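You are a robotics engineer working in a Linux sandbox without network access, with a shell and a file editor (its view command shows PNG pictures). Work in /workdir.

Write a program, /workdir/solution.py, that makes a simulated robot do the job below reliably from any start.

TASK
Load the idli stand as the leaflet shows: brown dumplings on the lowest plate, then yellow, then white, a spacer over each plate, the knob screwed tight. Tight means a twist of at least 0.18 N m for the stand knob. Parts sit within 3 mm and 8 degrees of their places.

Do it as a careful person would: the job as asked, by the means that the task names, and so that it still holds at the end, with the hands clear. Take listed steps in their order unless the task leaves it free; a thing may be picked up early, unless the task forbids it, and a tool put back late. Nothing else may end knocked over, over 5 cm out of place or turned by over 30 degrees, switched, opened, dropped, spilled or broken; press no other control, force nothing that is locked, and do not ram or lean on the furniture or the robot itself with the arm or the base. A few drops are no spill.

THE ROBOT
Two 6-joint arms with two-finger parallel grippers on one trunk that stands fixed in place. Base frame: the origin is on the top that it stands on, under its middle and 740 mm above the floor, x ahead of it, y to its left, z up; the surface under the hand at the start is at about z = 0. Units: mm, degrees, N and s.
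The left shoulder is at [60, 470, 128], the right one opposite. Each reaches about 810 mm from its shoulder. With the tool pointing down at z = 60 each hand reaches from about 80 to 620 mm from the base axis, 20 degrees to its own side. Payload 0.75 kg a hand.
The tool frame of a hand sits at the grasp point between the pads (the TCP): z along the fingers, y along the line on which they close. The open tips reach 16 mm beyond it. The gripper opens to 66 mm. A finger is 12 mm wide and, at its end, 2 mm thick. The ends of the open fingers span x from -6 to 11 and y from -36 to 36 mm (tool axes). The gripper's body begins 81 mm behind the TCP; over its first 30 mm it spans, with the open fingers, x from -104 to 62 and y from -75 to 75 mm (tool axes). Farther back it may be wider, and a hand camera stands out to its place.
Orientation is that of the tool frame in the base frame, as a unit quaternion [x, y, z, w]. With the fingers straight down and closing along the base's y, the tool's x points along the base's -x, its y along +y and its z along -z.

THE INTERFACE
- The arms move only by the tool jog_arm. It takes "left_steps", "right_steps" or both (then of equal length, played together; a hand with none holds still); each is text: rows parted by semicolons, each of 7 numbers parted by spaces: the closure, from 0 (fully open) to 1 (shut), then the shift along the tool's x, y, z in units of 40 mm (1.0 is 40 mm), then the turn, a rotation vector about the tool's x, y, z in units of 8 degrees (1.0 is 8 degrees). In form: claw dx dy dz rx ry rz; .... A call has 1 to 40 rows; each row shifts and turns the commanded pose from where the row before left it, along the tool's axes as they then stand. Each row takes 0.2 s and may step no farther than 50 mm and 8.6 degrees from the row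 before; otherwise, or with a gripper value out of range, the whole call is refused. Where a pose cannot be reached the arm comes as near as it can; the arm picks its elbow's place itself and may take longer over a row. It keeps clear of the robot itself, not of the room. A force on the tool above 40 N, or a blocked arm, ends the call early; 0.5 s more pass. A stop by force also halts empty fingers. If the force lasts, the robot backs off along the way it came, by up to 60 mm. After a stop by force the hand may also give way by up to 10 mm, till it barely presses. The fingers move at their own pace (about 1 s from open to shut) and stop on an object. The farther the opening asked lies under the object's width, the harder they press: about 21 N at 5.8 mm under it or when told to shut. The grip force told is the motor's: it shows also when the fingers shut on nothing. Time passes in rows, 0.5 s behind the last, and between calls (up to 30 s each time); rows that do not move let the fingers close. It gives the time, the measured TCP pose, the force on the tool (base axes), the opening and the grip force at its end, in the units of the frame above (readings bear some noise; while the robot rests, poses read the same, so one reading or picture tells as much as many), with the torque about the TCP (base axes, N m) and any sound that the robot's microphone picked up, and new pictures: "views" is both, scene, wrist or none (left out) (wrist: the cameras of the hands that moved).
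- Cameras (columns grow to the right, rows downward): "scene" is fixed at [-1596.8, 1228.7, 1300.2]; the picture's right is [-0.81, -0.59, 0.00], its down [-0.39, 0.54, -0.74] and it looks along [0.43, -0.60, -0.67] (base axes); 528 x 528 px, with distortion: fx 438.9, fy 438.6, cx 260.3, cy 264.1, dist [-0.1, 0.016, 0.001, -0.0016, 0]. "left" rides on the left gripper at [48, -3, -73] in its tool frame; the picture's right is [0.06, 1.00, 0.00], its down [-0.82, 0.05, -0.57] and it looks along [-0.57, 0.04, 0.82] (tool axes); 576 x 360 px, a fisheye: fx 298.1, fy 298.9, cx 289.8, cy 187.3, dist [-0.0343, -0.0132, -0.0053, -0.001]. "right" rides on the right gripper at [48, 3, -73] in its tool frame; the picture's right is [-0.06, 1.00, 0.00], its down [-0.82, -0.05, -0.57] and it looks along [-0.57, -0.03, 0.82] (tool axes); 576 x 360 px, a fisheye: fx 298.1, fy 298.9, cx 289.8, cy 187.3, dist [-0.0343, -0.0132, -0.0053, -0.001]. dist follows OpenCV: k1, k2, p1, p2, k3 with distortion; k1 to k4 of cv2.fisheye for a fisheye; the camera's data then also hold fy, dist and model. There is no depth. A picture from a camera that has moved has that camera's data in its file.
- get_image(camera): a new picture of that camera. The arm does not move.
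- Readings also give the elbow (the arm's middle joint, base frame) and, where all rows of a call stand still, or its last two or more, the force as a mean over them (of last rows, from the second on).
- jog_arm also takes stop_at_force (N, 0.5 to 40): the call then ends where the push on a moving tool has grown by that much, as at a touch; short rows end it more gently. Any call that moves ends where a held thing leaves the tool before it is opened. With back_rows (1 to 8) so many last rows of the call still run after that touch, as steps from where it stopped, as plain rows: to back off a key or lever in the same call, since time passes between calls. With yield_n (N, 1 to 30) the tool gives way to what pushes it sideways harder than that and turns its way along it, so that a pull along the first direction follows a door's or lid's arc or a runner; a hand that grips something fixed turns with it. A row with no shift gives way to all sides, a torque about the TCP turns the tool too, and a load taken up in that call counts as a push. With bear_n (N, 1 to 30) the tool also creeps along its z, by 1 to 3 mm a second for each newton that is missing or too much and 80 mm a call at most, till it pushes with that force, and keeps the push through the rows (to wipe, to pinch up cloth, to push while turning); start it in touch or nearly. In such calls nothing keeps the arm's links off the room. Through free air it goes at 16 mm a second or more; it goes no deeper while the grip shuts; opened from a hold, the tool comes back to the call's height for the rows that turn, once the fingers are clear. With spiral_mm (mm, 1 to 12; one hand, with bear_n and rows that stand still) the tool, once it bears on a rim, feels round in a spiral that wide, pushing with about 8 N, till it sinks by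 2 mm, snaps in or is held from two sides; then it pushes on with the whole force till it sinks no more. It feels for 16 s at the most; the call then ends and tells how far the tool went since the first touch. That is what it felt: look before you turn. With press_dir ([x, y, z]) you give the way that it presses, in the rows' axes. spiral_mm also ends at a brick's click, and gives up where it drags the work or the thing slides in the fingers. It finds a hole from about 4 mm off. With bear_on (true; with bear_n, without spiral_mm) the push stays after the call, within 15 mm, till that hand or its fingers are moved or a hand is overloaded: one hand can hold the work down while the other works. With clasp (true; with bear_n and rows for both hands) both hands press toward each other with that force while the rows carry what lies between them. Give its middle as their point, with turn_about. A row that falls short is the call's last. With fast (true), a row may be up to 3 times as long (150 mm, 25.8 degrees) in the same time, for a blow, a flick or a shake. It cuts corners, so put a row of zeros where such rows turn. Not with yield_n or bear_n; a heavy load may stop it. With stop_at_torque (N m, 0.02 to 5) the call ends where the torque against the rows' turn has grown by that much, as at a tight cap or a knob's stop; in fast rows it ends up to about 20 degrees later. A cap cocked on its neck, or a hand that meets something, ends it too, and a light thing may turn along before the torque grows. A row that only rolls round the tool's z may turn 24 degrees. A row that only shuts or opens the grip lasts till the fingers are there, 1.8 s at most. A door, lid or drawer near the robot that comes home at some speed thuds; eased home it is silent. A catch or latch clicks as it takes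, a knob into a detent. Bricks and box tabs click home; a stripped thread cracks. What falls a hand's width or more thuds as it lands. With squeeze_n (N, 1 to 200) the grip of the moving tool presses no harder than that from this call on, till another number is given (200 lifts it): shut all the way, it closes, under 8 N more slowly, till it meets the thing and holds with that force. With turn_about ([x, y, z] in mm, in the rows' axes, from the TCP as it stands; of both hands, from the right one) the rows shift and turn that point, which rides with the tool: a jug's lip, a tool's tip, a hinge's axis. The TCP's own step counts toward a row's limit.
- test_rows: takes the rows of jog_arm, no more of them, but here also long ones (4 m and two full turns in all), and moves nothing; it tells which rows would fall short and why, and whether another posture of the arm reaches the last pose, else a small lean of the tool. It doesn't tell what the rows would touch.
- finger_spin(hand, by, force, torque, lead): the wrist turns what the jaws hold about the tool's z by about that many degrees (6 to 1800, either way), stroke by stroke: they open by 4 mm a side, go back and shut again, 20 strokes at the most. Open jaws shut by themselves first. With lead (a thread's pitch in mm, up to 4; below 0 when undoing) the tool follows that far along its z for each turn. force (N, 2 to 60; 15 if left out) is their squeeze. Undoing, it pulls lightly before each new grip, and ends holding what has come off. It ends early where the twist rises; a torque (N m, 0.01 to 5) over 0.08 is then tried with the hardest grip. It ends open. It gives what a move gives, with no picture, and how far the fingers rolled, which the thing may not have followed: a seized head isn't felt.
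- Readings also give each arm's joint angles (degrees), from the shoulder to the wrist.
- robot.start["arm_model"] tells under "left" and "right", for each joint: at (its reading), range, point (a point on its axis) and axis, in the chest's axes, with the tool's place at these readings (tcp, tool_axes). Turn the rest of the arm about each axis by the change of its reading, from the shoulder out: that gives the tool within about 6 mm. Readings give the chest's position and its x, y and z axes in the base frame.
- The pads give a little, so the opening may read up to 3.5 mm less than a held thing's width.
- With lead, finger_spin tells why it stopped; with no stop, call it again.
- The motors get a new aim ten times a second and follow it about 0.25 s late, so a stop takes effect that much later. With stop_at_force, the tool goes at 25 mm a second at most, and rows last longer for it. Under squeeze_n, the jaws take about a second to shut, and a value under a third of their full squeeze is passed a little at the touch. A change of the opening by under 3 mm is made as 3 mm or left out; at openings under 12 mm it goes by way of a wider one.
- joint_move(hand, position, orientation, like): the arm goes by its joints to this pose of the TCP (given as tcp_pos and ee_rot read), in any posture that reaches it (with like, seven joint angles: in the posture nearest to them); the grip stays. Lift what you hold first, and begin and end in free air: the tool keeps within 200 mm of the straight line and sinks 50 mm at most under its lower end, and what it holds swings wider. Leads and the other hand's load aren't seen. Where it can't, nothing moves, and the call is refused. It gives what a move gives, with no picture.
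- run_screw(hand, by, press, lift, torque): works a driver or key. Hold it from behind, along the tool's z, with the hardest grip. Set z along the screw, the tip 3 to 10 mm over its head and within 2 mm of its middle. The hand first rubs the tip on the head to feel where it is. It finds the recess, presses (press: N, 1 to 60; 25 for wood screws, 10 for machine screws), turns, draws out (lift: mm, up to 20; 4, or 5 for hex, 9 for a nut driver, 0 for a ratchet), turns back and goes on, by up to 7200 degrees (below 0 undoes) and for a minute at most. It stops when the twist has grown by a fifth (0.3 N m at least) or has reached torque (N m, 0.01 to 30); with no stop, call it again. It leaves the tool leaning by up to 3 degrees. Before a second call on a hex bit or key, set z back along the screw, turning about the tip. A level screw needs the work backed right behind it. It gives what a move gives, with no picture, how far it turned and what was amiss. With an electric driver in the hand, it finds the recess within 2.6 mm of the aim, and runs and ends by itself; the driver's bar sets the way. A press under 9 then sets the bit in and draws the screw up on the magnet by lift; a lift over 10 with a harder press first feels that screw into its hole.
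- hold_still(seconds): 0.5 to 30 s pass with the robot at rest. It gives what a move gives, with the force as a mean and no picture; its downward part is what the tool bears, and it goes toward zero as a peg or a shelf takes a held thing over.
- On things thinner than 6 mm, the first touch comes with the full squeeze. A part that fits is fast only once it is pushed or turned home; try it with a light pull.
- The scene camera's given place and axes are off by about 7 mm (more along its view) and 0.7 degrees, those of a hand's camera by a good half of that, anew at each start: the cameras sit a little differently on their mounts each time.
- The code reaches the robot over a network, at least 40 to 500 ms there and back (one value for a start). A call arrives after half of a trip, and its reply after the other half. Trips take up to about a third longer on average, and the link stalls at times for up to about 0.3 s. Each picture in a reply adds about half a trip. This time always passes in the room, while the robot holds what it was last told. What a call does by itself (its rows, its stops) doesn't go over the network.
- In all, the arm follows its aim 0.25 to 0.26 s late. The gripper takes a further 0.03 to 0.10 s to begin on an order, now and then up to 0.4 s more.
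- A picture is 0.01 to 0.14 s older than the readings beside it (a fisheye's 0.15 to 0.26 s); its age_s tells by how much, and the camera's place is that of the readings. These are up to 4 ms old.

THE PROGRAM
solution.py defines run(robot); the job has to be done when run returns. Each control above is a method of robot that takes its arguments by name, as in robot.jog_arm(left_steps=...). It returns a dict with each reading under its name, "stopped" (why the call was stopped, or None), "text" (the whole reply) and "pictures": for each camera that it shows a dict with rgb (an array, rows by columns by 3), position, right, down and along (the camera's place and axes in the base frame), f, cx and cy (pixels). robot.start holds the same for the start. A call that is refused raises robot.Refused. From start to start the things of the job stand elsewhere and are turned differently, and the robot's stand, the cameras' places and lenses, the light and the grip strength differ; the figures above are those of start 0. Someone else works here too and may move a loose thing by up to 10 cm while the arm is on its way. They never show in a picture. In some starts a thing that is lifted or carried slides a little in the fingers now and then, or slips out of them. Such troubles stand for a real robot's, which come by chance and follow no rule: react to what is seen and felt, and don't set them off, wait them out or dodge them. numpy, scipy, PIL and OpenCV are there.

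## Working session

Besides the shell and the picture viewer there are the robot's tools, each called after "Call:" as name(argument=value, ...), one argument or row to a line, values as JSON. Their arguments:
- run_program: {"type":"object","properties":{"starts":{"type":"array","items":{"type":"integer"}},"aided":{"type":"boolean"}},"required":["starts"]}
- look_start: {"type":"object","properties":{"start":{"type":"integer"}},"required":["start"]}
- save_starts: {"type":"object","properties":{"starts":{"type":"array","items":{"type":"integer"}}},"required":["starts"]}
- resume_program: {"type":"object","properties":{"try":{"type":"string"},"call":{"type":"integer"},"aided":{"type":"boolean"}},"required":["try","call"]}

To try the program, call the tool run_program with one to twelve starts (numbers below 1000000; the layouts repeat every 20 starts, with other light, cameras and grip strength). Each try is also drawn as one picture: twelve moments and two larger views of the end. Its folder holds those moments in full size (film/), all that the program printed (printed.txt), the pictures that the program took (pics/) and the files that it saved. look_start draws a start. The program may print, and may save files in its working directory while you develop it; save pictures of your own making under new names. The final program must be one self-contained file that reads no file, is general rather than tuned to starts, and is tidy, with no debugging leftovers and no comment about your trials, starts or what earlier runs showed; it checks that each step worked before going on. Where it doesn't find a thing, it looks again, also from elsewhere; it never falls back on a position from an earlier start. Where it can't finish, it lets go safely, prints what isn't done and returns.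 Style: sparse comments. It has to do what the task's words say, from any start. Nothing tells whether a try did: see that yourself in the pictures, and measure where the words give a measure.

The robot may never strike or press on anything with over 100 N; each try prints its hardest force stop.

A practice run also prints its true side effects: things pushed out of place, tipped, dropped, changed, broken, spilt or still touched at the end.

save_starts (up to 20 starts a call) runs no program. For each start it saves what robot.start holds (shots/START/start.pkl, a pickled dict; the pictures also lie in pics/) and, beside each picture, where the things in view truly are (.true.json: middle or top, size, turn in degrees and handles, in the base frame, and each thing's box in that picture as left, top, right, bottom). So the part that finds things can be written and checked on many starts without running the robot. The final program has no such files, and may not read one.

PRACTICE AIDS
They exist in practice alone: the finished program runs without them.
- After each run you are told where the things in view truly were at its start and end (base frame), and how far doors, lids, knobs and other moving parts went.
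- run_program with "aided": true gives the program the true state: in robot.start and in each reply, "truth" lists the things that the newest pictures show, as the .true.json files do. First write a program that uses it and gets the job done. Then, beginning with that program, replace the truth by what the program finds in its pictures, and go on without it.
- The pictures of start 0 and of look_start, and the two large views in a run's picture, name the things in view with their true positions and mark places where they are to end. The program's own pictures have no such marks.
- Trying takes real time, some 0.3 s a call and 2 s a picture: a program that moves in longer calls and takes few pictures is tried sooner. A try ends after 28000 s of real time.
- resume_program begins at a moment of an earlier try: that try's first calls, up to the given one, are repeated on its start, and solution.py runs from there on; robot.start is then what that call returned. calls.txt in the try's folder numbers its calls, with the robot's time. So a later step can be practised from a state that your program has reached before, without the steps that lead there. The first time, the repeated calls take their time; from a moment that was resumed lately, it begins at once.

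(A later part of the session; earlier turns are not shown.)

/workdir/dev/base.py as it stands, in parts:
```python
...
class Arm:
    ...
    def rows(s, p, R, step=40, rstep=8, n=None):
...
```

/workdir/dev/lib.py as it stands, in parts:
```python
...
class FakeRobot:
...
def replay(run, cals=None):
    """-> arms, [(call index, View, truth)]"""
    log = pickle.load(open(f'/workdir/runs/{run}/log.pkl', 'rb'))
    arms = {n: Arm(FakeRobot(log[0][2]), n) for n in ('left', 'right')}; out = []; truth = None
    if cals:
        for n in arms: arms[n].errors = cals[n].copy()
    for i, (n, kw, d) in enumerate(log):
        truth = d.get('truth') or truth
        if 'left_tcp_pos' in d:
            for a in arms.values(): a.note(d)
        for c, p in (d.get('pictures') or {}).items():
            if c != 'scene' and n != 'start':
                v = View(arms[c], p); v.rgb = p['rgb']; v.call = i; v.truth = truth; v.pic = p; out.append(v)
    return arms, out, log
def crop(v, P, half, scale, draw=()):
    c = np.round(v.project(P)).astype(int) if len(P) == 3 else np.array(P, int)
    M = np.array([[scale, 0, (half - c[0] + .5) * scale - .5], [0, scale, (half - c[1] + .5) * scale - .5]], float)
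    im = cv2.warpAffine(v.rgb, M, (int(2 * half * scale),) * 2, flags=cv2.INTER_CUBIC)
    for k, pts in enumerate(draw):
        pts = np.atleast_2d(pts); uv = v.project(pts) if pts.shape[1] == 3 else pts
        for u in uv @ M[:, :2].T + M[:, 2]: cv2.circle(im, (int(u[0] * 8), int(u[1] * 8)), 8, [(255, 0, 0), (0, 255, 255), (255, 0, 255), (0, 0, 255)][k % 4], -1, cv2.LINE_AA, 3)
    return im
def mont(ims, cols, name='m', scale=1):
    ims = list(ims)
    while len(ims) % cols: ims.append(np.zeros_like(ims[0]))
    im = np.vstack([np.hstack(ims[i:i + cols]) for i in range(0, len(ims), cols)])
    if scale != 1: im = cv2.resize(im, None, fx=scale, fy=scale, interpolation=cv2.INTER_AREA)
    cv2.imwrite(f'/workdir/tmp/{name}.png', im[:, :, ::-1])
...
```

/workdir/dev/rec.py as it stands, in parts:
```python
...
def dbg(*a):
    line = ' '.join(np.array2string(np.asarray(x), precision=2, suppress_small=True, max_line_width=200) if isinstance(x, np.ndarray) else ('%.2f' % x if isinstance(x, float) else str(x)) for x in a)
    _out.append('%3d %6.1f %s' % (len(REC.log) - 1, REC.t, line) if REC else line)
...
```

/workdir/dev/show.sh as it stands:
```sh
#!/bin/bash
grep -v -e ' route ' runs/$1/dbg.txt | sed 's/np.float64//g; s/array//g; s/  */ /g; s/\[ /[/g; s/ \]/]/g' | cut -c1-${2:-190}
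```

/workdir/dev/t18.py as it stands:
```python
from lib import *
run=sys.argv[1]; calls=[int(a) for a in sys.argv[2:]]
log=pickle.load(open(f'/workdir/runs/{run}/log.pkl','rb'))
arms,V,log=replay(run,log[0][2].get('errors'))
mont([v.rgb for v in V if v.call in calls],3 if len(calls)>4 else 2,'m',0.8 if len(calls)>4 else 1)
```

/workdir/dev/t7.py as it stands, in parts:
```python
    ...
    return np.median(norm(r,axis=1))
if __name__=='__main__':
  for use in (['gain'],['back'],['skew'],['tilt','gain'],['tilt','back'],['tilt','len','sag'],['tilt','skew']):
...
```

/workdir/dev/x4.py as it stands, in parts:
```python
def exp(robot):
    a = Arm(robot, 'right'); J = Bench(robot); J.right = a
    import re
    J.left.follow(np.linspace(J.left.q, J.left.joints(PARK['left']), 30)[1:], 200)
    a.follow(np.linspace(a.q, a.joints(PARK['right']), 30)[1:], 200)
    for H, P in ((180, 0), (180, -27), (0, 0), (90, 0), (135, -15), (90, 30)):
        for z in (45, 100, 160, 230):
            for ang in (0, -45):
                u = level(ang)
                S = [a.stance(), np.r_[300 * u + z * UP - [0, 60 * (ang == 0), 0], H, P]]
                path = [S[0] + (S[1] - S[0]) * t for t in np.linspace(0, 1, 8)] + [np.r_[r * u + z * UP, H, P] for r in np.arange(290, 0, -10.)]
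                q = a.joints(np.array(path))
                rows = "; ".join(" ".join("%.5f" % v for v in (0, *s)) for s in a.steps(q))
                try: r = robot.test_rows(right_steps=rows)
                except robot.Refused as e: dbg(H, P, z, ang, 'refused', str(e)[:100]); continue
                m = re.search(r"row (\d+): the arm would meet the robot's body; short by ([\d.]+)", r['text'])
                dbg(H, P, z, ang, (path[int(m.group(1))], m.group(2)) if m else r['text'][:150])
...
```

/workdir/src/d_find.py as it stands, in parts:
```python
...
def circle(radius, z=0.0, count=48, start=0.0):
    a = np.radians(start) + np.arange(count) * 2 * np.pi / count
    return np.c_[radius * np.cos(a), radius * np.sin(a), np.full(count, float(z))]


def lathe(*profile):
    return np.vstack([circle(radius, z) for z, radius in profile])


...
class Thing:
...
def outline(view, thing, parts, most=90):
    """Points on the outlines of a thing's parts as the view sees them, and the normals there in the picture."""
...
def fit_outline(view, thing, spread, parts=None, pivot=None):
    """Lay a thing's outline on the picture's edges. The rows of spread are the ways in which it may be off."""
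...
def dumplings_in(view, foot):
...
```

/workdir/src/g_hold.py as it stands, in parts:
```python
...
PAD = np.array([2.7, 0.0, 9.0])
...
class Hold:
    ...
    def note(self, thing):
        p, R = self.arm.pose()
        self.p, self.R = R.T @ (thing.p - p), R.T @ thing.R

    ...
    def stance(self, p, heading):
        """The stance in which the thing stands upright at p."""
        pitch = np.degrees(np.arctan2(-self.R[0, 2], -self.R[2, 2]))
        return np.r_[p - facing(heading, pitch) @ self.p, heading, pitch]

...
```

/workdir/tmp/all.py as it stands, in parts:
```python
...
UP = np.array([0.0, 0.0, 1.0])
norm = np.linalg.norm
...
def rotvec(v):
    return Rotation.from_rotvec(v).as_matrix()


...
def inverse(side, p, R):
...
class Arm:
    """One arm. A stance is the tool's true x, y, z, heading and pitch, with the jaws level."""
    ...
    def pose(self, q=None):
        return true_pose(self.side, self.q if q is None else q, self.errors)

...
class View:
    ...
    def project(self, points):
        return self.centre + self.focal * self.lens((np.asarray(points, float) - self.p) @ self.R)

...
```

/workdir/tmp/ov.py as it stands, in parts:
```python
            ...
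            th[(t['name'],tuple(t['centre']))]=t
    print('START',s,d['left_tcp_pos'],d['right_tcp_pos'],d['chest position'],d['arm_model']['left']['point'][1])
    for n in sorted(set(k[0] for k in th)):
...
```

Call:
run_program(
  starts=[0,13,19],
  aided=true,
)

```text
start 0: the program ran to its end; ended at 493 s after 321 calls; force stops 0; side effects: none; picture: runs/016_start0/film.png
truly, at the start (base frame, mm): idli stand middle [298.0, -39.0, 92.0], turned -98.0 degrees; idli plate middle [249.0, 163.0, 18.0], turned -90.0 degrees; brass spacer middle [417.0, -178.0, 15.0], turned -89.0 degrees; brown dumpling middle [210.0, -198.0, 23.0], turned -89.0 degrees; brown dumpling middle [280.0, -272.0, 23.0], turned -89.0 degrees; brown dumpling middle [350.0, -346.0, 23.0], turned -89.0 degrees; idli plate middle [249.0, 327.0, 18.0], turned -90.0 degrees; brass spacer middle [418.0, -233.0, 15.0], turned -89.0 degrees; yellow dumpling middle [279.0, -197.0, 23.0], turned -89.0 degrees; yellow dumpling middle [349.0, -271.0, 23.0], turned -89.0 degrees; yellow dumpling middle [212.0, -348.0, 23.0], turned -89.0 degrees; idli plate middle [391.0, 245.0, 18.0], turned -90.0 degrees; brass spacer middle [418.0, -288.0, 15.0], turned -89.0 degrees; white dumpling middle [348.0, -196.0, 23.0], turned -89.0 degrees; white dumpling middle [211.0, -273.0, 23.0], turned -89.0 degrees; white dumpling middle [281.0, -347.0, 23.0], turned -89.0 degrees
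truly, at the end (base frame, mm): idli stand middle [298.0, -65.0, 92.0], turned -97.0 degrees; idli plate middle [297.0, -66.0, 34.0], turned 14.0 degrees; brown dumpling middle [261.0, -52.0, 42.0], turned -13.0 degrees; idli plate middle [249.0, 327.0, 18.0], turned -90.0 degrees; brass spacer middle [418.0, -233.0, 15.0], turned -89.0 degrees; yellow dumpling middle [279.0, -197.0, 23.0], turned -89.0 degrees; yellow dumpling middle [281.0, -25.0, 91.0], turned -170.0 degrees; yellow dumpling middle [338.0, -69.0, 91.0], turned 25.0 degrees; idli plate middle [297.0, -65.0, 84.0], turned -37.0 degrees; white dumpling middle [348.0, -196.0, 23.0], turned -89.0 degrees; white dumpling middle [211.0, -273.0, 23.0], turned -89.0 degrees; white dumpling middle [281.0, -347.0, 23.0], turned -89.0 degrees; stand knob middle [420.0, -353.0, 16.0], turned -89.0 degrees; leaflet middle [571.0, -35.0, 133.0], turned -90.0 degrees; blue tray middle [313.0, -272.0, 7.0], turned -89.0 degrees; green tray middle [320.0, 245.0, 7.0], turned -90.0 degrees
k (most recent call last):
  File "solution.py", line 1301, in dev_run
    try: fn(REC)
         ~~^^^^^
  File "solution.py", line 1339, in <lambda>
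    def run(robot): dev_run(robot, lambda r: Job(r).work())
                                             ~~~~~~~~~~~^^
  File "solution.py", line 1279, in work
    self.add_dumpling(colour, well)
    ~~~~~~~~~~~~~~~~~^^^^^^^^^^^^^^
  File "solution.py", line 1220, in add_dumpling
    dumpling = max((thing for thing in self.all("dumpling") if self.colour(thing) == colour), key=lambda thing: thing.p[1])
ValueError: max() iterable argument is empty

start 13: the program ran to its end; ended at 490 s after 345 calls; force stops 0; side effects: none; picture: runs/016_start13/film.png
truly, at the start (base frame, mm): idli stand middle [313.0, 34.0, 92.0], turned -114.0 degrees; idli plate middle [251.0, 229.0, 18.0], turned -89.0 degrees; brass spacer middle [420.0, -121.0, 15.0], turned -91.0 degrees; brown dumpling middle [213.0, -134.0, 23.0], turned -91.0 degrees; brown dumpling middle [280.0, -210.0, 23.0], turned -91.0 degrees; brown dumpling middle [347.0, -287.0, 23.0], turned -91.0 degrees; idli plate middle [248.0, 393.0, 18.0], turned -89.0 degrees; brass spacer middle [419.0, -176.0, 15.0], turned -91.0 degrees; yellow dumpling middle [282.0, -135.0, 23.0], turned -91.0 degrees; yellow dumpling middle [349.0, -212.0, 23.0], turned -91.0 degrees; yellow dumpling middle [209.0, -284.0, 23.0], turned -91.0 degrees; idli plate middle [392.0, 313.0, 18.0], turned -89.0 degrees; brass spacer middle [418.0, -231.0, 15.0], turned -91.0 degrees; white dumpling middle [351.0, -137.0, 23.0], turned -91.0 degrees; white dumpling middle [211.0, -209.0, 23.0], turned -91.0 degrees; white dumpling middle [278.0, -285.0, 23.0], turned -91.0 degrees
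truly, at the end (base frame, mm): idli stand middle [289.0, -4.0, 92.0], turned -114.0 degrees; idli plate middle [289.0, -4.0, 34.0], turned -79.0 degrees; brown dumpling middle [302.0, 35.0, 42.0], turned -120.0 degrees; idli plate middle [248.0, 393.0, 18.0], turned -89.0 degrees; yellow dumpling middle [282.0, -135.0, 23.0], turned -91.0 degrees; yellow dumpling middle [332.0, 2.0, 91.0], turned 16.0 degrees; yellow dumpling middle [265.0, 31.0, 91.0], turned -167.0 degrees; idli plate middle [289.0, -4.0, 84.0], turned 96.0 degrees; white dumpling middle [211.0, -209.0, 23.0], turned -91.0 degrees; white dumpling middle [278.0, -285.0, 23.0], turned -91.0 degrees; blue tray middle [313.0, -211.0, 7.0], turned -91.0 degrees; leaflet middle [577.0, 37.0, 133.0], turned -89.0 degrees; green tray middle [320.0, 312.0, 7.0], turned -89.0 degrees
k (most recent call last):
  File "solution.py", line 1301, in dev_run
    try: fn(REC)
         ~~^^^^^
  File "solution.py", line 1339, in <lambda>
    def run(robot): dev_run(robot, lambda r: Job(r).work())
                                             ~~~~~~~~~~~^^
  File "solution.py", line 1279, in work
    self.add_dumpling(colour, well)
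    ~~~~~~~~~~~~~~~~~^^^^^^^^^^^^^^
  File "solution.py", line 1220, in add_dumpling
    dumpling = max((thing for thing in self.all("dumpling") if self.colour(thing) == colour), key=lambda thing: thing.p[1])
ValueError: max() iterable argument is empty

start 19: the program ran to its end; ended at 451 s after 312 calls; force stops 0; side effects: none; picture: runs/016_start19/film.png
truly, at the start (base frame, mm): idli stand middle [333.0, -114.0, 92.0], turned -91.0 degrees; idli plate middle [253.0, 111.0, 18.0], turned -89.0 degrees; brass spacer middle [423.0, -253.0, 15.0], turned -92.0 degrees; brown dumpling middle [215.0, -264.0, 23.0], turned -92.0 degrees; brown dumpling middle [282.0, -341.0, 23.0], turned -92.0 degrees; brown dumpling middle [349.0, -418.0, 23.0], turned -92.0 degrees; idli plate middle [250.0, 275.0, 18.0], turned -89.0 degrees; brass spacer middle [421.0, -308.0, 15.0], turned -92.0 degrees; yellow dumpling middle [284.0, -266.0, 23.0], turned -92.0 degrees; yellow dumpling middle [351.0, -343.0, 23.0], turned -92.0 degrees; yellow dumpling middle [211.0, -414.0, 23.0], turned -92.0 degrees; idli plate middle [393.0, 194.0, 18.0], turned -89.0 degrees; brass spacer middle [420.0, -363.0, 15.0], turned -92.0 degrees; white dumpling middle [353.0, -268.0, 23.0], turned -92.0 degrees; white dumpling middle [213.0, -339.0, 23.0], turned -92.0 degrees; white dumpling middle [280.0, -416.0, 23.0], turned -92.0 degrees
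truly, at the end (base frame, mm): idli stand middle [335.0, -116.0, 92.0], turned -91.0 degrees; idli plate middle [335.0, -117.0, 34.0], turned 11.0 degrees; brown dumpling middle [298.0, -102.0, 42.0], turned 46.0 degrees; idli plate middle [250.0, 275.0, 18.0], turned -89.0 degrees; brass spacer middle [421.0, -308.0, 15.0], turned -92.0 degrees; yellow dumpling middle [284.0, -266.0, 23.0], turned -92.0 degrees; yellow dumpling middle [329.0, -77.0, 91.0], turned -166.0 degrees; yellow dumpling middle [372.0, -126.0, 91.0], turned 40.0 degrees; idli plate middle [334.0, -116.0, 84.0], turned -49.0 degrees; brass spacer middle [420.0, -363.0, 15.0], turned -92.0 degrees; white dumpling middle [353.0, -268.0, 23.0], turned -92.0 degrees; white dumpling middle [213.0, -339.0, 23.0], turned -92.0 degrees; white dumpling middle [280.0, -416.0, 23.0], turned -92.0 degrees; stand knob middle [418.0, -428.0, 16.0], turned -92.0 degrees; leaflet middle [577.0, -83.0, 133.0], turned -89.0 degrees; blue tray middle [315.0, -342.0, 7.0], turned -92.0 degrees
k (most recent call last):
  File "solution.py", line 1301, in dev_run
    try: fn(REC)
         ~~^^^^^
  File "solution.py", line 1339, in <lambda>
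    def run(robot): dev_run(robot, lambda r: Job(r).work())
                                             ~~~~~~~~~~~^^
  File "solution.py", line 1279, in work
    self.add_dumpling(colour, well)
    ~~~~~~~~~~~~~~~~~^^^^^^^^^^^^^^
  File "solution.py", line 1220, in add_dumpling
    dumpling = max((thing for thing in self.all("dumpling") if self.colour(thing) == colour), key=lambda thing: thing.p[1])
ValueError: max() iterable argument is empty
```

```bash
cd /workdir; sed -i 's/cut -c1/sed "s, \\.00\\?\\b,,g" | cut -c1/' dev/show.sh; dev/show.sh 016_start0 150 | grep -v -e ' found ' -e 'sight left' -e ' shut ' | cut -d' ' -f2,4- | head -75
```

```text
53 survey {'stand': 0, 'plate': 3, 'spacer': 3, 'knob': 1, 'dumpling': 7} matched 14
56 sight right stand [0.22 -0.56 0.] 0.89 1.00 T(-0.4 0.1 0.0 t0)
56 place [299.89 -39.09 0.] [296. -64. 0.] 469.61 80.00
56 choose right stand 15.95 15.93 60.00 60.00 35
60 rod [-0.5 -0.31 0.] 0.79 1.00
67 leave stand [1.78 3.51 0.99] miss [1.56 1.9 5.95] T(0.5 -0.3 0.0 t1)
73 sight right stand [3.48 3.61 0.] 0.90 1.00 T(-0.1 0.4 0.0 t0)
76 sight right stand [1.86 2.06 0.] 0.89 1.00 T(-1.9 -1.7 0.0 t0)
79 yaws [10.58 10.83 12.18 11.56 10.07 11.64 12.52 12.71]
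79 choose left plate 13.70 15.92 -170.00 -65.00 33
89 inhand plate [0.31 -0.09 -0.05] [-0.14 -0.43 -0.22] 0.63 0.63 T(-0.5 0.3 0.0 y-0 t0)
93 inhand plate [-0.14 0.26 0.22] [0.3 0.44 0.47] 0.55 0.55 T(-0.3 0.5 0.2 y-0 t1)
95 sight right stand [1.89 2.36 0.] 0.89 1.00 T(-1.7 -1.2 0.0 t0)
164.9 (0, 0) [0.52 0.08 -0.86] [0.05 0.27 -0.09] [299.09 -61.62 173.92] T(-0.7 0.5 0.1 y-3 t0) T(0.4 1.7 0.0 t0)
166.6 [0.12 0.52 6.07]
169.2 plate [0.79 -1.6 9.48] miss [0.63 -1.32 5.05] T(-0.3 0.2 0.5 y-3 t1)
181.3 right plate [0.25 -0.95 0.] 0.98 0.93 [0.37 -1.17 -0.23] -138.11 12 T(0.0 -0.1 0.2 y0 t0)
181.3 right dumpling 15.27 10.23 75.00 85.00 -10
187.5 dumpling [0.34 -0.29 0.] 0.96 1.00 T(-0.4 0.8 0.3 t0)
198.3 dumpling [-0.19 0.84 0.25] [-0. 0. 0.] 0.72 0.72 T(0.8 0.3 0.4 t0)
210.8 dumpling [0.53 0.39 2.76] [-0. 0. 0.] 0.70 0.70 T(0.9 0.6 0.2 t0)
210.8 right plate [-0.04 -0.29 0.] 0.81 0.42 T(0.1 0.2 0.0 y0 t0)
217.2 dumpling [-0.08 -0.17 0.8] miss [-0.12 -0.19 1.8] T(0.6 0.4 0.5 t0)
221.9 right plate [-0.21 -0.61 0.] 0.95 0.51 [0.81 -0.03 -1.23] -137.40 5 T(-0.8 0.7 1.2 y0 t2)
221.9 dumpling [1.58 0.63 0.] 0.72 1.00 T(-1.0 0.6 -0.7 t2)
221.9 brown brown off 1.0 0.0 z 40 tilt 2
221.9 right dumpling 15.33 10.21 45.00 120.00 -10
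231.8 dumpling [0.24 0.16 0.] 0.94 1.00 T(-0.5 0.2 0.3 t0)
240.8 dumpling [0.28 -0.79 0.57] [-0. 0. 0.] 0.74 0.74 T(-0.4 0.4 0.4 t0)
250.7 dumpling [0.6 1.8 -0.52] [-0. -0. 0.] 0.72 0.72 T(0.5 1.4 0.4 t0)
250.7 right plate [-0.83 -0.69 0.] 0.67 0.46 [-0.45 -0.64 -0.41] -137.05 6 T(0.5 1.3 0.4 y-0 t2)
261.1 dumpling [0.91 2.78 2.95] miss [0.77 2.48 3.99] T(1.3 1.8 0.4 t1)
265.7 right plate [-0.75 0.68 0.] 0.79 0.53 [-1.14 0.93 -0.4] -137.28 6 T(0.2 0.1 0.4 y0 t0)
265.7 dumpling [0.95 3.22 0.] 0.63 1.00 T(0.1 0.1 1.3 t0)
265.7 brown brown off 2.2 3.0 z 42 tilt 0
265.7 right dumpling 15.17 9.33 10.00 -35.00 -10
277.5 dumpling [0.09 -0.27 0.] 0.96 1.00 T(-0.4 -0.2 0.3 t0)
287.9 dumpling [-0.36 -0.48 0.46] [0. 0. -0.] 0.71 0.71 T(0.4 0.6 0.3 t0)
295.5 dumpling [0.25 0.05 0.7] [0. 0. -0.] 0.61 0.61 T(0.4 1.1 0.9 t1)
295.5 right plate [-1.06 0.58 0.] 0.69 0.42 T(0.1 0.4 0.0 y1 t0)
303.9 dumpling [-0.96 0.01 -0.07] miss [-0.88 -0.03 0.92] T(0.5 1.2 1.4 t0)
308.5 right plate [-0.29 -0.22 0.] 0.98 0.50 [-0.3 -0.33 -0.41] -137.95 5 T(0.4 0.3 0.4 y-0 t0)
308.5 dumpling [-1.03 0.34 0.] 0.75 1.00 T(-0.4 0.8 1.3 t0)
308.5 brown brown off -1.5 1.1 z 42 tilt 0
308.5 right spacer 14.03 15.92 -70.00 60.00 28
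316.2 spacer [0.26 -0.64 0.] 0.93 1.00 T(0.2 0.2 0.0 t0)
326.0 spacer [-1.24 -0. 1.61] [0. 1.49 -0.] 0.92 0.92 T(-0.1 2.4 1.1 t0)
337.4 spacer [-0.72 -0.21 1.32] [-0. -0.35 0.] 0.94 0.94 T(-1.4 -2.2 1.9 t1)
346.8 (0, 0) [-0.21 -0.24 -0.42] [0.26 1.32 4.07] [299.84 -61.65 178.14] T(-1.4 -1.3 1.9 t2) T(-0.0 1.2 0.0 t0)
348.6 [0.61 1.79 5.52]
351.0 spacer [1.5 2.47 1.74] miss [1.39 2.31 3.19] T(-1.5 -1.2 1.3 t1)
355.6 spacer [0.37 0.42 0.] 0.73 1.00 T(-0.4 0.8 0.0 t0)
360.9 right plate [0.44 -0.41 0.] 0.95 1.00 [0.5 -0.08 0.1] -137.96 12 T(-0.5 0.3 -0.1 y-0 t0)
364.5 left plate 13.62 15.82 -100.00 -60.00 33
380.5 plate [0.37 0.04 0.38] [-0.13 0.12 -0.21] 0.65 0.65 T(-0.1 -0.0 0.3 y-0 t0)
389.2 plate [0.35 -0.26 0.03] [-0.05 -0.05 -0.09] 0.65 0.65 T(-0.1 0.4 0.1 y-0 t1)
391.5 right plate [0. 0. 0.] 0.95 1.00 [0.44 0.33 -0.21] -138.03 12 T(-0.5 0.4 0.2 y-0 t0)
401.2 (0, 0) [0.01 -0.52 -0.68] [0.6 -0.97 3.33] [300.12 -64.93 177.35] T(-0.6 0.8 0.7 y10 t5) T(0.0 0.8 0.0 t0)
403.0 [0.15 -0.68 5.35]
405.1 plate [-0.39 -1.97 4.77] miss [-0.49 -1.69 6.25] T(0.5 0.6 0.2 y12 t3)
418.3 right plate [-0.29 -1.08 0.] 0.98 0.93 [-0.11 -1.16 -0.25] 53.08 10 T(-0.9 -0.1 0.3 y-0 t0)
418.3 right dumpling 15.11 13.72 30.00 -50.00 10
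423.8 dumpling [-0.32 0.04 0.] 0.85 1.00 T(0.3 0.1 0.3 t0)
432.5 dumpling [-0.13 -0.39 0.23] [-0. 0. -0.] 0.60 0.60 T(-0.4 -0.2 0.9 t0)
442.9 dumpling [0. 0.3 -0.01] [0. 0. -0.] 0.58 0.58 T(-0.8 1.1 1.0 t1)
442.9 right plate [0.22 -1.15 0.] 0.75 0.68 [-0.02 -1.13 -0.22] 52.94 7 T(-0.8 1.1 0.2 y-0 t0)
449.4 dumpling [-0.19 -0.18 0.79] miss [-0.25 -0.2 1.78] T(-0.8 1.6 0.5 t0)
454.1 right plate [0.22 -1.69 0.] 0.76 0.77 [-0.44 -0.91 0.7] 52.65 10 T(-0.7 0.1 -0.7 y0 t1)
454.1 dumpling [0.01 0.92 0.] 0.90 1.00 T(-1.0 0.5 0.3 t1)
454.1 yellow yello off 0.0 2.3 z 91 tilt 1
454.1 right dumpling 15.09 13.65 40.00 155.00 10
462.5 dumpling [0.03 -0.44 0.] 0.86 1.00 T(-0.5 0.8 0.3 t0)
470.7 dumpling [-0.34 0.28 -0.23] [0. 0. 0.] 0.64 0.64 T(0.2 -0.1 0.1 t1)
480.6 dumpling [-0.06 -1.12 1.34] [0. -0. -0.] 0.64 0.64 T(-0.1 -0.6 0.8 t0)
480.6 right plate [-1.43 -0.78 0.] 0.74 0.70 [-1.2 -0.9 -0.38] 52.13 7 T(0.1 0.1 0.4 y1 t1)
```

```bash
cd /workdir/dev && cat > t21.py <<'E'
from lib import *
def load(run):
    log=pickle.load(open(f'/workdir/runs/{run}/log.pkl','rb')); return replay(run,log[0][2].get('errors'))
if __name__=='__main__':
  arms,V,log=load('016_start0')
  ims=[]
  for v in V[8:16]:
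    D=dumplings_in(v,4.); print(v.call,[(np.round(d.p[:2]).astype(int).tolist(),round(float(d.score),2),round(float(d.seen),2)) for d in D])
    a=v.rgb.copy()
    for d in D: cv2.circle(a,tuple(v.project(d.p+15*UP).astype(int)),3,(255,0,0),-1)
    ims.append(a)
  mont(ims[:6],3,'m',0.8)
  a=arms['right']
  for i in range(168,186):
    n,kw,d=log[i]
    if 'right_tcp_pos' in d and n=='jog_arm': a.note(d); print(i,d['t'],a.pose()[0],d['right_ft_force'],a.width,kw['right_steps'].count(';')+1)
E
python3 t21.py; grep -n "250.7\|261.1" ../runs/016_start0/dbg.txt | cut -c1-60
```

```text
30 [([212, -273], 0.97, 1.0), ([282, -347], 0.98, 1.0), ([351, -346], 1.05, 1.0), ([350, -271], 0.98, 1.0), ([214, -348], 1.01, 1.0), ([281, -272], 1.06, 1.0), ([211, -199], 1.01, 1.0), ([280, -197], 0.91, 1.0)]
33 [([351, -346], 1.05, 1.0), ([350, -271], 1.02, 1.0), ([283, -347], 1.04, 0.69), ([350, -196], 0.77, 1.0)]
36 [([282, -347], 0.91, 1.0), ([282, -272], 0.97, 0.89), ([350, -271], 0.89, 1.0), ([213, -348], 0.91, 1.0)]
39 [([351, -346], 0.94, 1.0), ([349, -197], 0.81, 1.0), ([350, -271], 0.85, 1.0)]
42 [([281, -273], 0.91, 1.0), ([350, -271], 0.83, 1.0), ([211, -198], 0.89, 1.0), ([213, -273], 0.85, 0.68), ([350, -196], 0.86, 0.72)]
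45 [([283, -347], 0.91, 1.0), ([351, -345], 0.98, 1.0), ([280, -197], 0.86, 0.75), ([214, -348], 0.89, 1.0), ([350, -271], 0.89, 1.0)]
49 []
53 []
168 262.3 [260.99 -45.6   48.42] [-0.2, -0.2, 0.8] 47.0 1
169 264.5 [256.26 -39.82 108.54] [-0.2, -0.6, -3.0] 47.0 7
172 267.6 [255.44 -38.63 110.31] [0.6, -1.2, -3.1] 56.0 1
173 270.7 [255.21 -38.6  249.28] [-4.4, -9.6, -6.3] 56.0 11
174 276.2 [ 366.06 -338.38   90.68] [0.9, 0.8, 1.3] 56.0 24
177 279.9 [ 355.56 -341.22   29.3 ] [1.4, 0.1, 2.6] 56.0 6
178 280.8 [ 355.02 -343.     28.36] [2.8, -0.2, 0.5] 56.0 1
179 281.9 [ 354.36 -345.35   28.49] [0.5, 1.1, 0.0] 56.0 1
180 284.8 [ 354.99 -346.24   28.52] [-1.3, -0.2, 0.4] 31.9 1
181 286.7 [ 355.4  -346.74   70.73] [0.4, -0.2, -3.5] 31.9 5
184 289.8 [ 355.87 -346.68   94.61] [-0.5, -0.9, -3.7] 31.9 3
185 294.2 [ 312.76 -108.26   78.43] [-3.8, -5.6, -0.4] 31.9 18
8: 23   36.3 route left 2 [261.11 307.9  102.1  -75.22 -25. 
71:158  250.7 inhand dumpling [ 0.6   1.8  -0.52] [-0. -0.  
72:158  250.7 sight right plate [-0.83 -0.69  0.  ] 0.67 0.4
74:167  261.1 leave dumpling [0.91 2.78 2.95] miss [0.77 2.4
```

View /workdir/tmp/m.png

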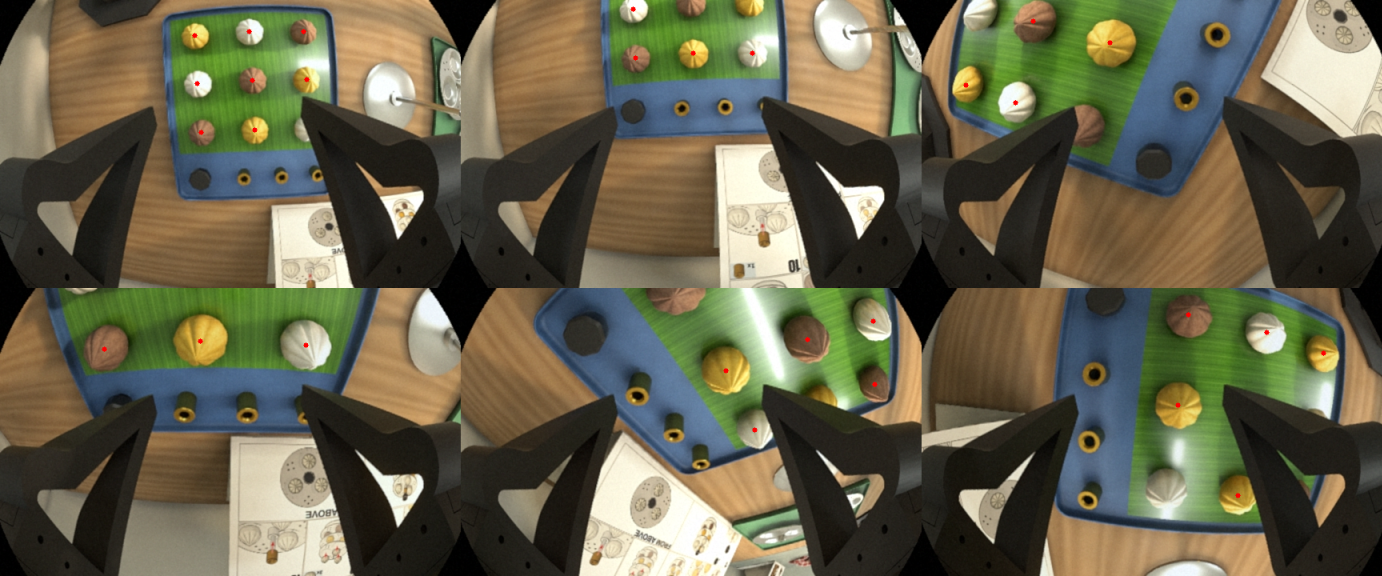

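```bash
cd /workdir/dev && cat > t22.py <<'E'
from t21 import *
run,side,a0,a1=sys.argv[1],sys.argv[2],int(sys.argv[3]),int(sys.argv[4])
arms,V,log=load(run); a=arms[side]
for i in range(a0,a1):
    n,kw,d=log[i]
    if side+'_tcp_pos' in d and side+'_steps' in kw:
        a.note(d); rows=np.array([[float(x) for x in r.split()] for r in kw[side+'_steps'].split(';')]); a.goal=a.q
        print(i,d['t'],a.stance(),d[side+'_ft_force'],a.width,len(rows),a.pose()[1]@rows[:,1:4].sum(0)*40,np.degrees(a.q).round(1))
E
python3 t22.py 016_start0 right 155 169; python3 t18.py 016_start0 158 160 171 174; ../dev/show.sh 016_start13 150 | grep -e RESULT -e leave -e probe -e choose -e yaws -e place| cut -d' ' -f2,4-;  ../dev/show.sh 016_start19 150 | grep -e RESULT -e leave -e probe -e choose -e yaws -e place| cut -d' ' -f2,4-
```

```text
155 247.2 [208.74 -69.45  82.02 124.84  -8.4 ] [-2.2, -6.1, 0.1] 31.0 13 [ -7.26 107.6  -41.19] [ 72.1  31.9  79.3  -4.9  73.9 -49.8]
156 249.3 [257.89 -48.38  77.29 120.12 -10.35] [-3.5, -7.0, -1.5] 31.0 6 [51.12 19.19 -2.69] [ 67.7  40.1  66.9  -6.3  79.1 -49.7]
161 254.6 [261.33 -44.74  52.14 120.34 -10.26] [0.5, 1.3, 2.4] 31.0 5 [  2.53  -2.89 -30.13] [ 67.5  42.6  67.8  -6.4  75.7 -49.6]
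162 255.6 [260.15 -47.51  47.96 120.24 -10.58] [2.3, 8.0, -1.4] 31.0 1 [-0.54 -0.22  7.01] [ 67.5  42.6  68.6  -6.5  75.3 -49.4]
163 256.7 [260.15 -47.81  47.54 120.23 -10.48] [3.6, 8.0, -1.6] 31.0 1 [-0.22 -0.45  1.27] [ 67.5  42.6  68.8  -6.4  75.2 -49.5]
164 257.7 [259.69 -49.84  48.65 120.13 -10.72] [0.5, 2.1, -2.8] 31.0 1 [1.19 1.31 3.05] [ 67.4  42.4  68.8  -6.3  75.7 -49.5]
165 258.7 [259.55 -48.04  49.62 120.07 -10.23] [0.0, 1.0, -2.9] 31.0 1 [-0.53  3.77  2.23] [ 67.4  42.2  68.9  -6.1  75.3 -49.4]
166 259.6 [259.65 -47.72  49.94 120.09 -10.27] [0.5, 0.0, -3.4] 31.0 1 [ 0.47 -0.35  0.59] [ 67.5  42.2  68.9  -6.3  75.2 -49.3]
167 261.1 [261.39 -45.59  48.74 119.91  -9.85] [0.2, 1.5, 1.4] 31.0 4 [ -1.24  -4.28 -16.53] [ 67.4  42.3  69.   -6.4  74.3 -49. ]
168 262.3 [260.99 -45.6   48.42 119.8   -9.81] [-0.2, -0.2, 0.8] 47.0 1 [0. 0. 0.] [ 67.4  42.3  68.9  -6.3  74.4 -49. ]grep: runs/016_start13/dbg.txt: No such file or directory
grep: runs/016_start19/dbg.txt: No such file or directory
```

```bash
cd /workdir/dev && sed -i 's#runs/\$1#/workdir/runs/$1#' show.sh && cat > t23.py <<'E'
from lib import *
def series(run,side):
    log=pickle.load(open(f'/workdir/runs/{run}/log.pkl','rb')); a=Arm(FakeRobot(log[0][2]),side); out=[]
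    for i,(n,kw,d) in enumerate(log):
        if side+'_tcp_pos' not in d: continue
        q0,p,R=a.q,a.read_p,a.read_R; a.note(d)
        if side+'_steps' in kw:
            rows=np.array([[float(x) for x in r.split()] for r in kw[side+'_steps'].split(';')]); Q=[q0]
            for r in rows:
                p=p+R@r[1:4]*40; R=R@rotvec(np.radians(8*r[4:])); Q.append(inverse(side,p,R))
            Q=np.degrees(np.array(Q)); out.append(dict(i=i,q=np.degrees(a.q),dq=np.degrees(a.q-q0),dc=Q[-1]-Q[0],last=Q[-1]-Q[max(len(Q)-4,0)],n=len(rows),w=a.width,size=norm(rows[:,1:4].sum(0))*40))
        elif norm(a.q-q0)>1e-4 and out: out[-1]['after']=np.degrees(a.q-q0)
    return out
if __name__=='__main__':
  for run in sys.argv[1:]:
   for side in ('left','right'):
    S=series(run,side); txt=[]
    for j in range(6):
        rev=[];same=[]
        for a,b in zip(S,S[1:]):
            if b['size']>50 or b['size']==0 or abs(a['w']-b['w'])>2: continue
            if abs(a['dq'][j])>0.08 and abs(b['dq'][j])>0.08 and np.sign(a['dq'][j])==np.sign(a['last'][j]) and np.sign(b['dq'][j])==np.sign(b['dc'][j])==np.sign(b['last'][j]):
                e=(b['dc'][j]-b['dq'][j])*np.sign(b['dq'][j]); (same if a['dq'][j]*b['dq'][j]>0 else rev).append(e)
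        txt.append('%.2f±%.2f(%d) s%.2f±%.2f'%(np.median(rev)/2,np.std(rev)/2,len(rev),np.median(same),np.std(same)))
    print(run,side[0],' | '.join(txt))
    A=np.array([s['after'] for s in S if 'after' in s]); print('      creep after',np.sqrt((A**2).mean(0)))
E
python3 t23.py 016_start0 016_start13 016_start19 013_start7 2>/dev/null; for s in 13 19; do ./show.sh 016_start$s 150 | grep -e RESULT -e leave -e probe -e yaws -e place| cut -d' ' -f3-; done
```

```text
016_start0 l 0.43±0.00(1) s-0.08±0.30 | 0.28±0.18(3) s-0.06±0.00 | 0.16±0.18(9) s-0.06±0.31 | 0.02±0.09(7) s0.07±0.18 | -0.09±0.20(8) s-0.07±0.27 | 0.21±0.09(5) s0.10±0.31
      creep after [0.04 0.12 0.23 0.08 0.13 0.13]
016_start0 r 0.21±0.04(4) s-0.02±0.16 | 0.64±0.11(4) s-0.04±0.13 | 0.48±0.20(6) s-0.04±0.29 | -0.03±0.09(10) s-0.11±0.18 | -0.03±0.13(11) s-0.09±0.28 | 0.13±0.14(10) s0.07±0.33
      creep after [0.05 0.11 0.11 0.09 0.1  0.08]
016_start13 l 0.36±0.00(1) s0.13±0.15 | 0.30±0.18(3) s-0.12±0.05 | 0.39±0.25(12) s-0.20±0.29 | -0.05±0.15(14) s0.02±0.14 | -0.05±0.21(18) s-0.12±0.36 | 0.15±0.19(6) s0.07±0.24
      creep after [0.05 0.07 0.15 0.09 0.12 0.08]
016_start13 r 0.17±0.03(3) s0.03±0.12 | 0.46±0.21(6) s-0.04±0.29 | 0.28±0.18(7) s-0.07±0.43 | 0.02±0.06(5) s-0.09±0.03 | -0.01±0.16(12) s-0.10±0.25 | 0.27±0.09(6) s-0.01±0.11
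      creep after [0.04 0.08 0.13 0.07 0.1  0.06]
016_start19 l 0.33±0.00(1) s-0.23±0.00 | 0.49±0.20(4) s-0.02±0.15 | 0.35±0.17(8) s-0.12±0.20 | 0.09±0.10(10) s-0.04±0.18 | -0.02±0.11(9) s-0.10±0.34 | 0.02±0.11(6) s0.07±0.16
      creep after [0.03 0.09 0.19 0.07 0.16 0.08]
016_start19 r 0.09±0.14(3) s-0.04±0.19 | 0.36±0.25(7) s0.00±0.11 | 0.41±0.09(5) s0.02±0.22 | -0.01±0.08(9) s-0.17±0.26 | 0.01±0.10(10) s-0.08±0.27 | 0.11±0.20(8) s-0.07±0.22
      creep after [0.05 0.09 0.13 0.09 0.13 0.09]
013_start7 l 0.18±0.00(1) s-0.00±0.11 | 0.26±0.16(3) s-0.16±0.07 | 0.31±0.32(16) s-0.10±0.32 | 0.02±0.08(19) s-0.07±0.09 | 0.05±0.10(11) s-0.02±0.39 | 0.13±0.11(12) s-0.20±0.02
      creep after [0.04 0.11 0.18 0.13 0.11 0.09]
013_start7 r 0.39±0.00(1) snan±nan | nan±nan(0) s0.07±0.00 | nan±nan(0) s0.25±0.00 | -0.05±0.00(1) snan±nan | nan±nan(0) s0.34±0.00 | nan±nan(0) snan±nan
      creep after [0.02 0.05 0.09 0.05 0.07 0.1 ]
80.3 place [314.75 33.61 0.] [288. -4. 0.] 518.79 76.00
97.1 leave stand [-0.08 3.52 1.57] miss [-0.52 1.56 6.51] T(-0.0 -0.4 -0.6 t1)
112.9 yaws [5.45 5.65 4.76 -inf -inf -inf 4.18 4.31]
probe (0, 0) [0.02 -0.22 0.18] [0.55 -1.39 7.77] [289.91 -2.35 181.8] T(-1.0 -0.1 0.2 y0 t1) T(-0.4 0.3 0.0 t0)
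probe (0, 0) [0.23 0.2 -0.85] [0.57 -1.07 7.14] [289.98 -2.41 181.19] T(-1.0 -0.1 -0.2 y-1 t3) T(-0.3 0.5 0.0 t0)
probe [2.2 0.] [0.06 -0.33 0.01] [-0.52 -1.22 7.61] [290.79 -2.69 181.66] T(-2.0 0.1 0.3 y-1 t1) T(-0.3 0.6 0.0 t0)
probe [0. 2.2] [-0.06 -0.09 -0.5] [-0.62 -0.39 3.87] [288.92 0.85 177.91] T(-1.0 -0.3 0.1 y0 t1) T(-0.6 0.2 0.0 t0)
leave plate [1. -1.84 11.66] miss [0.94 -1.52 6.39] T(-0.6 -1.1 0.3 y-0 t1)
leave dumpling [0.43 0.63 -1.72] miss [0.39 0.64 -0.72] T(-0.5 0.6 1.0 t1)
RESULT brown brown off 0.7 0.6 z 40 tilt 3
leave dumpling [0.9 0.83 1.66] miss [0.84 0.78 2.67] T(-0.0 2.1 -1.4 t0)
RESULT brown brown off 1.0 3.0 z 42 tilt 0
leave dumpling [-0.34 0.8 0.86] miss [-0.3 0.79 1.87] T(0.6 1.7 -0.6 t0)
RESULT brown brown off -0.8 2.8 z 42 tilt 0
probe (0, 0) [-0.48 0.26 -0.87] [0.2 0.78 2.14] [289.68 -1.98 176.19] T(0.2 -1.3 0.8 t1) T(-0.5 0.6 0.0 t0)
leave spacer [0.28 0.45 0.94] miss [0.18 0.31 2.4] T(-0.8 -0.8 0.1 t1)
probe (0, 0) [-0.39 -0.13 -1.34] [0.27 -0.94 2.64] [289.74 -4.04 176.66] T(-0.9 -0.4 0.3 y-5 t2) T(-0.5 -0.4 0.0 t0)
leave plate [1.62 -0.88 -0.1] miss [1.56 -0.89 1.39] T(-1.1 -0.5 0.1 y-5 t2)
leave dumpling [1.17 1.08 1.64] miss [1. 0.96 2.63] T(0.9 1.0 -0.3 t2)
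RESULT yellow yello off 2.2 2.7 z 90 tilt 2
leave dumpling [0.08 0.13 -0.76] miss [0.1 0.06 0.24] T(-1.2 0.7 0.1 t2)
RESULT yellow yello off 0.1 1.8 z 91 tilt 0
95.0 yaws [12.61 12.67 12.18 12.33 12.24 11.87 11.79 12.83]
136.0 probe (0, 0) [-0.24 0.66 0.93] [0.07 -0.08 1.09] [330.78 -114.78 175.09] T(1.1 0.7 -0.1 y0 t0) T(0.1 1.6 0.0 t0)
140.2 leave plate [0.89 -1.87 15.75] miss [0.67 -1.59 9.59] T(1.4 1.3 0.2 y1 t1)
leave dumpling [0.45 0.99 -0.52] miss [0.34 0.95 0.5] T(1.2 -0.4 1.8 t0)
RESULT brown brown off 2.5 0.5 z 41 tilt 1
leave dumpling [0.92 2.9 2.8] miss [0.77 2.61 3.78] T(0.1 -0.3 0.5 t1)
RESULT brown brown off 2.4 1.7 z 42 tilt 0
leave dumpling [-1.55 -0.95 0.24] miss [-1.56 -0.96 1.23] T(-1.6 0.6 1.1 t0)
RESULT brown brown off -3.8 -0.8 z 42 tilt 0
probe (0, 0) [-0.03 -0.8 -0.68] [0.79 1.6 2.27] [333.69 -113.79 176.35] T(-1.8 -2.2 0.7 t2) T(0.1 0.5 0.0 t0)
leave spacer [1.08 3.49 0.61] miss [1.1 3.36 2.08] T(-2.0 -2.0 1.4 t2)
probe (0, 0) [0.19 0.4 0.96] [0.57 0.58 -0.31] [332.23 -116.39 173.69] T(0.6 1.2 0.3 y1 t0) T(1.3 1.9 0.0 t0)
leave plate [0.31 -0.34 6.6] miss [0.24 -0.07 8.07] T(0.9 1.1 0.4 y2 t2)
leave dumpling [2.2 -0.33 0.55] miss [2.04 -0.39 1.55] T(0.8 -0.1 -0.2 t0)
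RESULT yellow yello off 2.8 -1.2 z 91 tilt 1
leave dumpling [0.5 1.58 3.08] miss [0.32 1.3 4.06] T(-2.2 0.4 -2.8 t2)
RESULT yellow yello off -0.8 3.3 z 91 tilt 0
```

```bash
cd /workdir/dev && grep -h "inhand spacer" ../runs/016*/dbg.txt | cut -c1-130; python3 - <<'E'
from t21 import *
ims=[]
for run in ('016_start0','016_start13','016_start19'):
    arms,V,log=load(run)
    calls=[int(l.split()[0]) for l in open(f'../runs/{run}/dbg.txt') if 'inhand spacer' in l]
    for v in V:
        if v.call in calls[:2]:
            pad=v.tool_p+v.tool_R@PAD; x,y,z=v.tool_R.T; n=np.zeros(3); out=[]
            for r,h in ((9.5,22),(9.25,22),(9.0,22),(9.25,21.5)):
                P=[lathe((0,r),(h,r)),circle(r,h)]
                f=fit_outline(v,Thing('spacer',pad-15*UP),[np.r_[3*x,n],np.r_[.7*y,n],np.r_[3*z,n],np.r_[n,2*y]],P,pad); out.append('%s %.2f'%(v.tool_R.T@(f.p-pad+15*UP),f.score))
                if r==9.5: ims.append(crop(v,f.p+11*UP,70,3,[outline(v,f,P,40)[0]]))
            print(run,v.call,' | '.join(out))
    print([t for t in log[-1][2].get('truth',[]) if 'tray' in t['name']][:1])
mont(ims,3)
E
```

```text
211  326.0 inhand spacer [-1.24 -0.    1.61] [ 0.    1.49 -0.  ] 0.92 0.92 T(-0.1 2.4 1.1 t0)
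215  337.4 inhand spacer [-0.72 -0.21  1.32] [-0.   -0.35  0.  ] 0.94 0.94 T(-1.4 -2.2 1.9 t1)
235  329.0 inhand spacer [-1.27  0.36  0.27] [0.   1.11 0.  ] 0.92 0.92 T(-0.0 1.2 0.6 t1)
239  339.7 inhand spacer [-1.05 -0.26  1.47] [ 0.   -0.82  0.  ] 0.87 0.87 T(-0.3 -1.9 0.6 t2)
196  289.4 inhand spacer [-1.86 -0.14  2.39] [0.   1.15 0.  ] 1.02 1.02 T(-0.1 2.0 1.6 t1)
200  298.5 inhand spacer [-1.28  0.4   1.26] [0.   0.13 0.  ] 1.08 1.08 T(-2.0 -2.2 1.5 t2)
016_start0 211 [-2.61  0.04  1.17] 0.91 | [-2.46  0.3   0.92] 0.91 | [-1.8   0.2  -0.29] 0.92 | [-1.71  0.11 -1.  ] 0.92
016_start0 215 [-3.49 -0.16  2.3 ] 0.94 | [-3.11 -0.12  1.52] 0.95 | [-2.78 -0.13  0.95] 0.95 | [-2.71 -0.14  0.18] 0.95
[{'name': 'blue tray', 'centre': [313.0, -272.0, 7.0], 'size': [250.0, 290.0, 13.0], 'yaw': -89.0, 'tilt': 0, 'foot_top_z': [0.0, 13.0]}]
016_start13 235 [-2.16  0.28  0.93] 0.92 | [-1.81  0.46  0.09] 0.92 | [-1.05  0.48 -1.13] 0.91 | [-0.87  0.38 -1.76] 0.91
016_start13 239 [-3.4   0.11  2.29] 0.88 | [-3.05  0.03  1.72] 0.88 | [-2.32  0.19  0.24] 0.88 | [-2.48  0.01  0.31] 0.87
[{'name': 'blue tray', 'centre': [313.0, -211.0, 7.0], 'size': [250.0, 290.0, 13.0], 'yaw': -91.0, 'tilt': 0, 'foot_top_z': [0.0, 13.0]}]
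016_start19 196 [-1.89 -0.16  3.18] 1.01 | [-1.46 -0.02  2.32] 1.01 | [-1.02  0.01  1.43] 1.02 | [-0.98 -0.03  0.85] 1.01
016_start19 200 [-3.02  0.15  3.97] 1.06 | [-2.59  0.18  3.14] 1.06 | [-2.15  0.23  2.22] 1.06 | [-2.12  0.32  1.73] 1.07
[{'name': 'blue tray', 'centre': [315.0, -342.0, 7.0], 'size': [250.0, 290.0, 13.0], 'yaw': -92.0, 'tilt': 0, 'foot_top_z': [0.0, 13.0]}]
```

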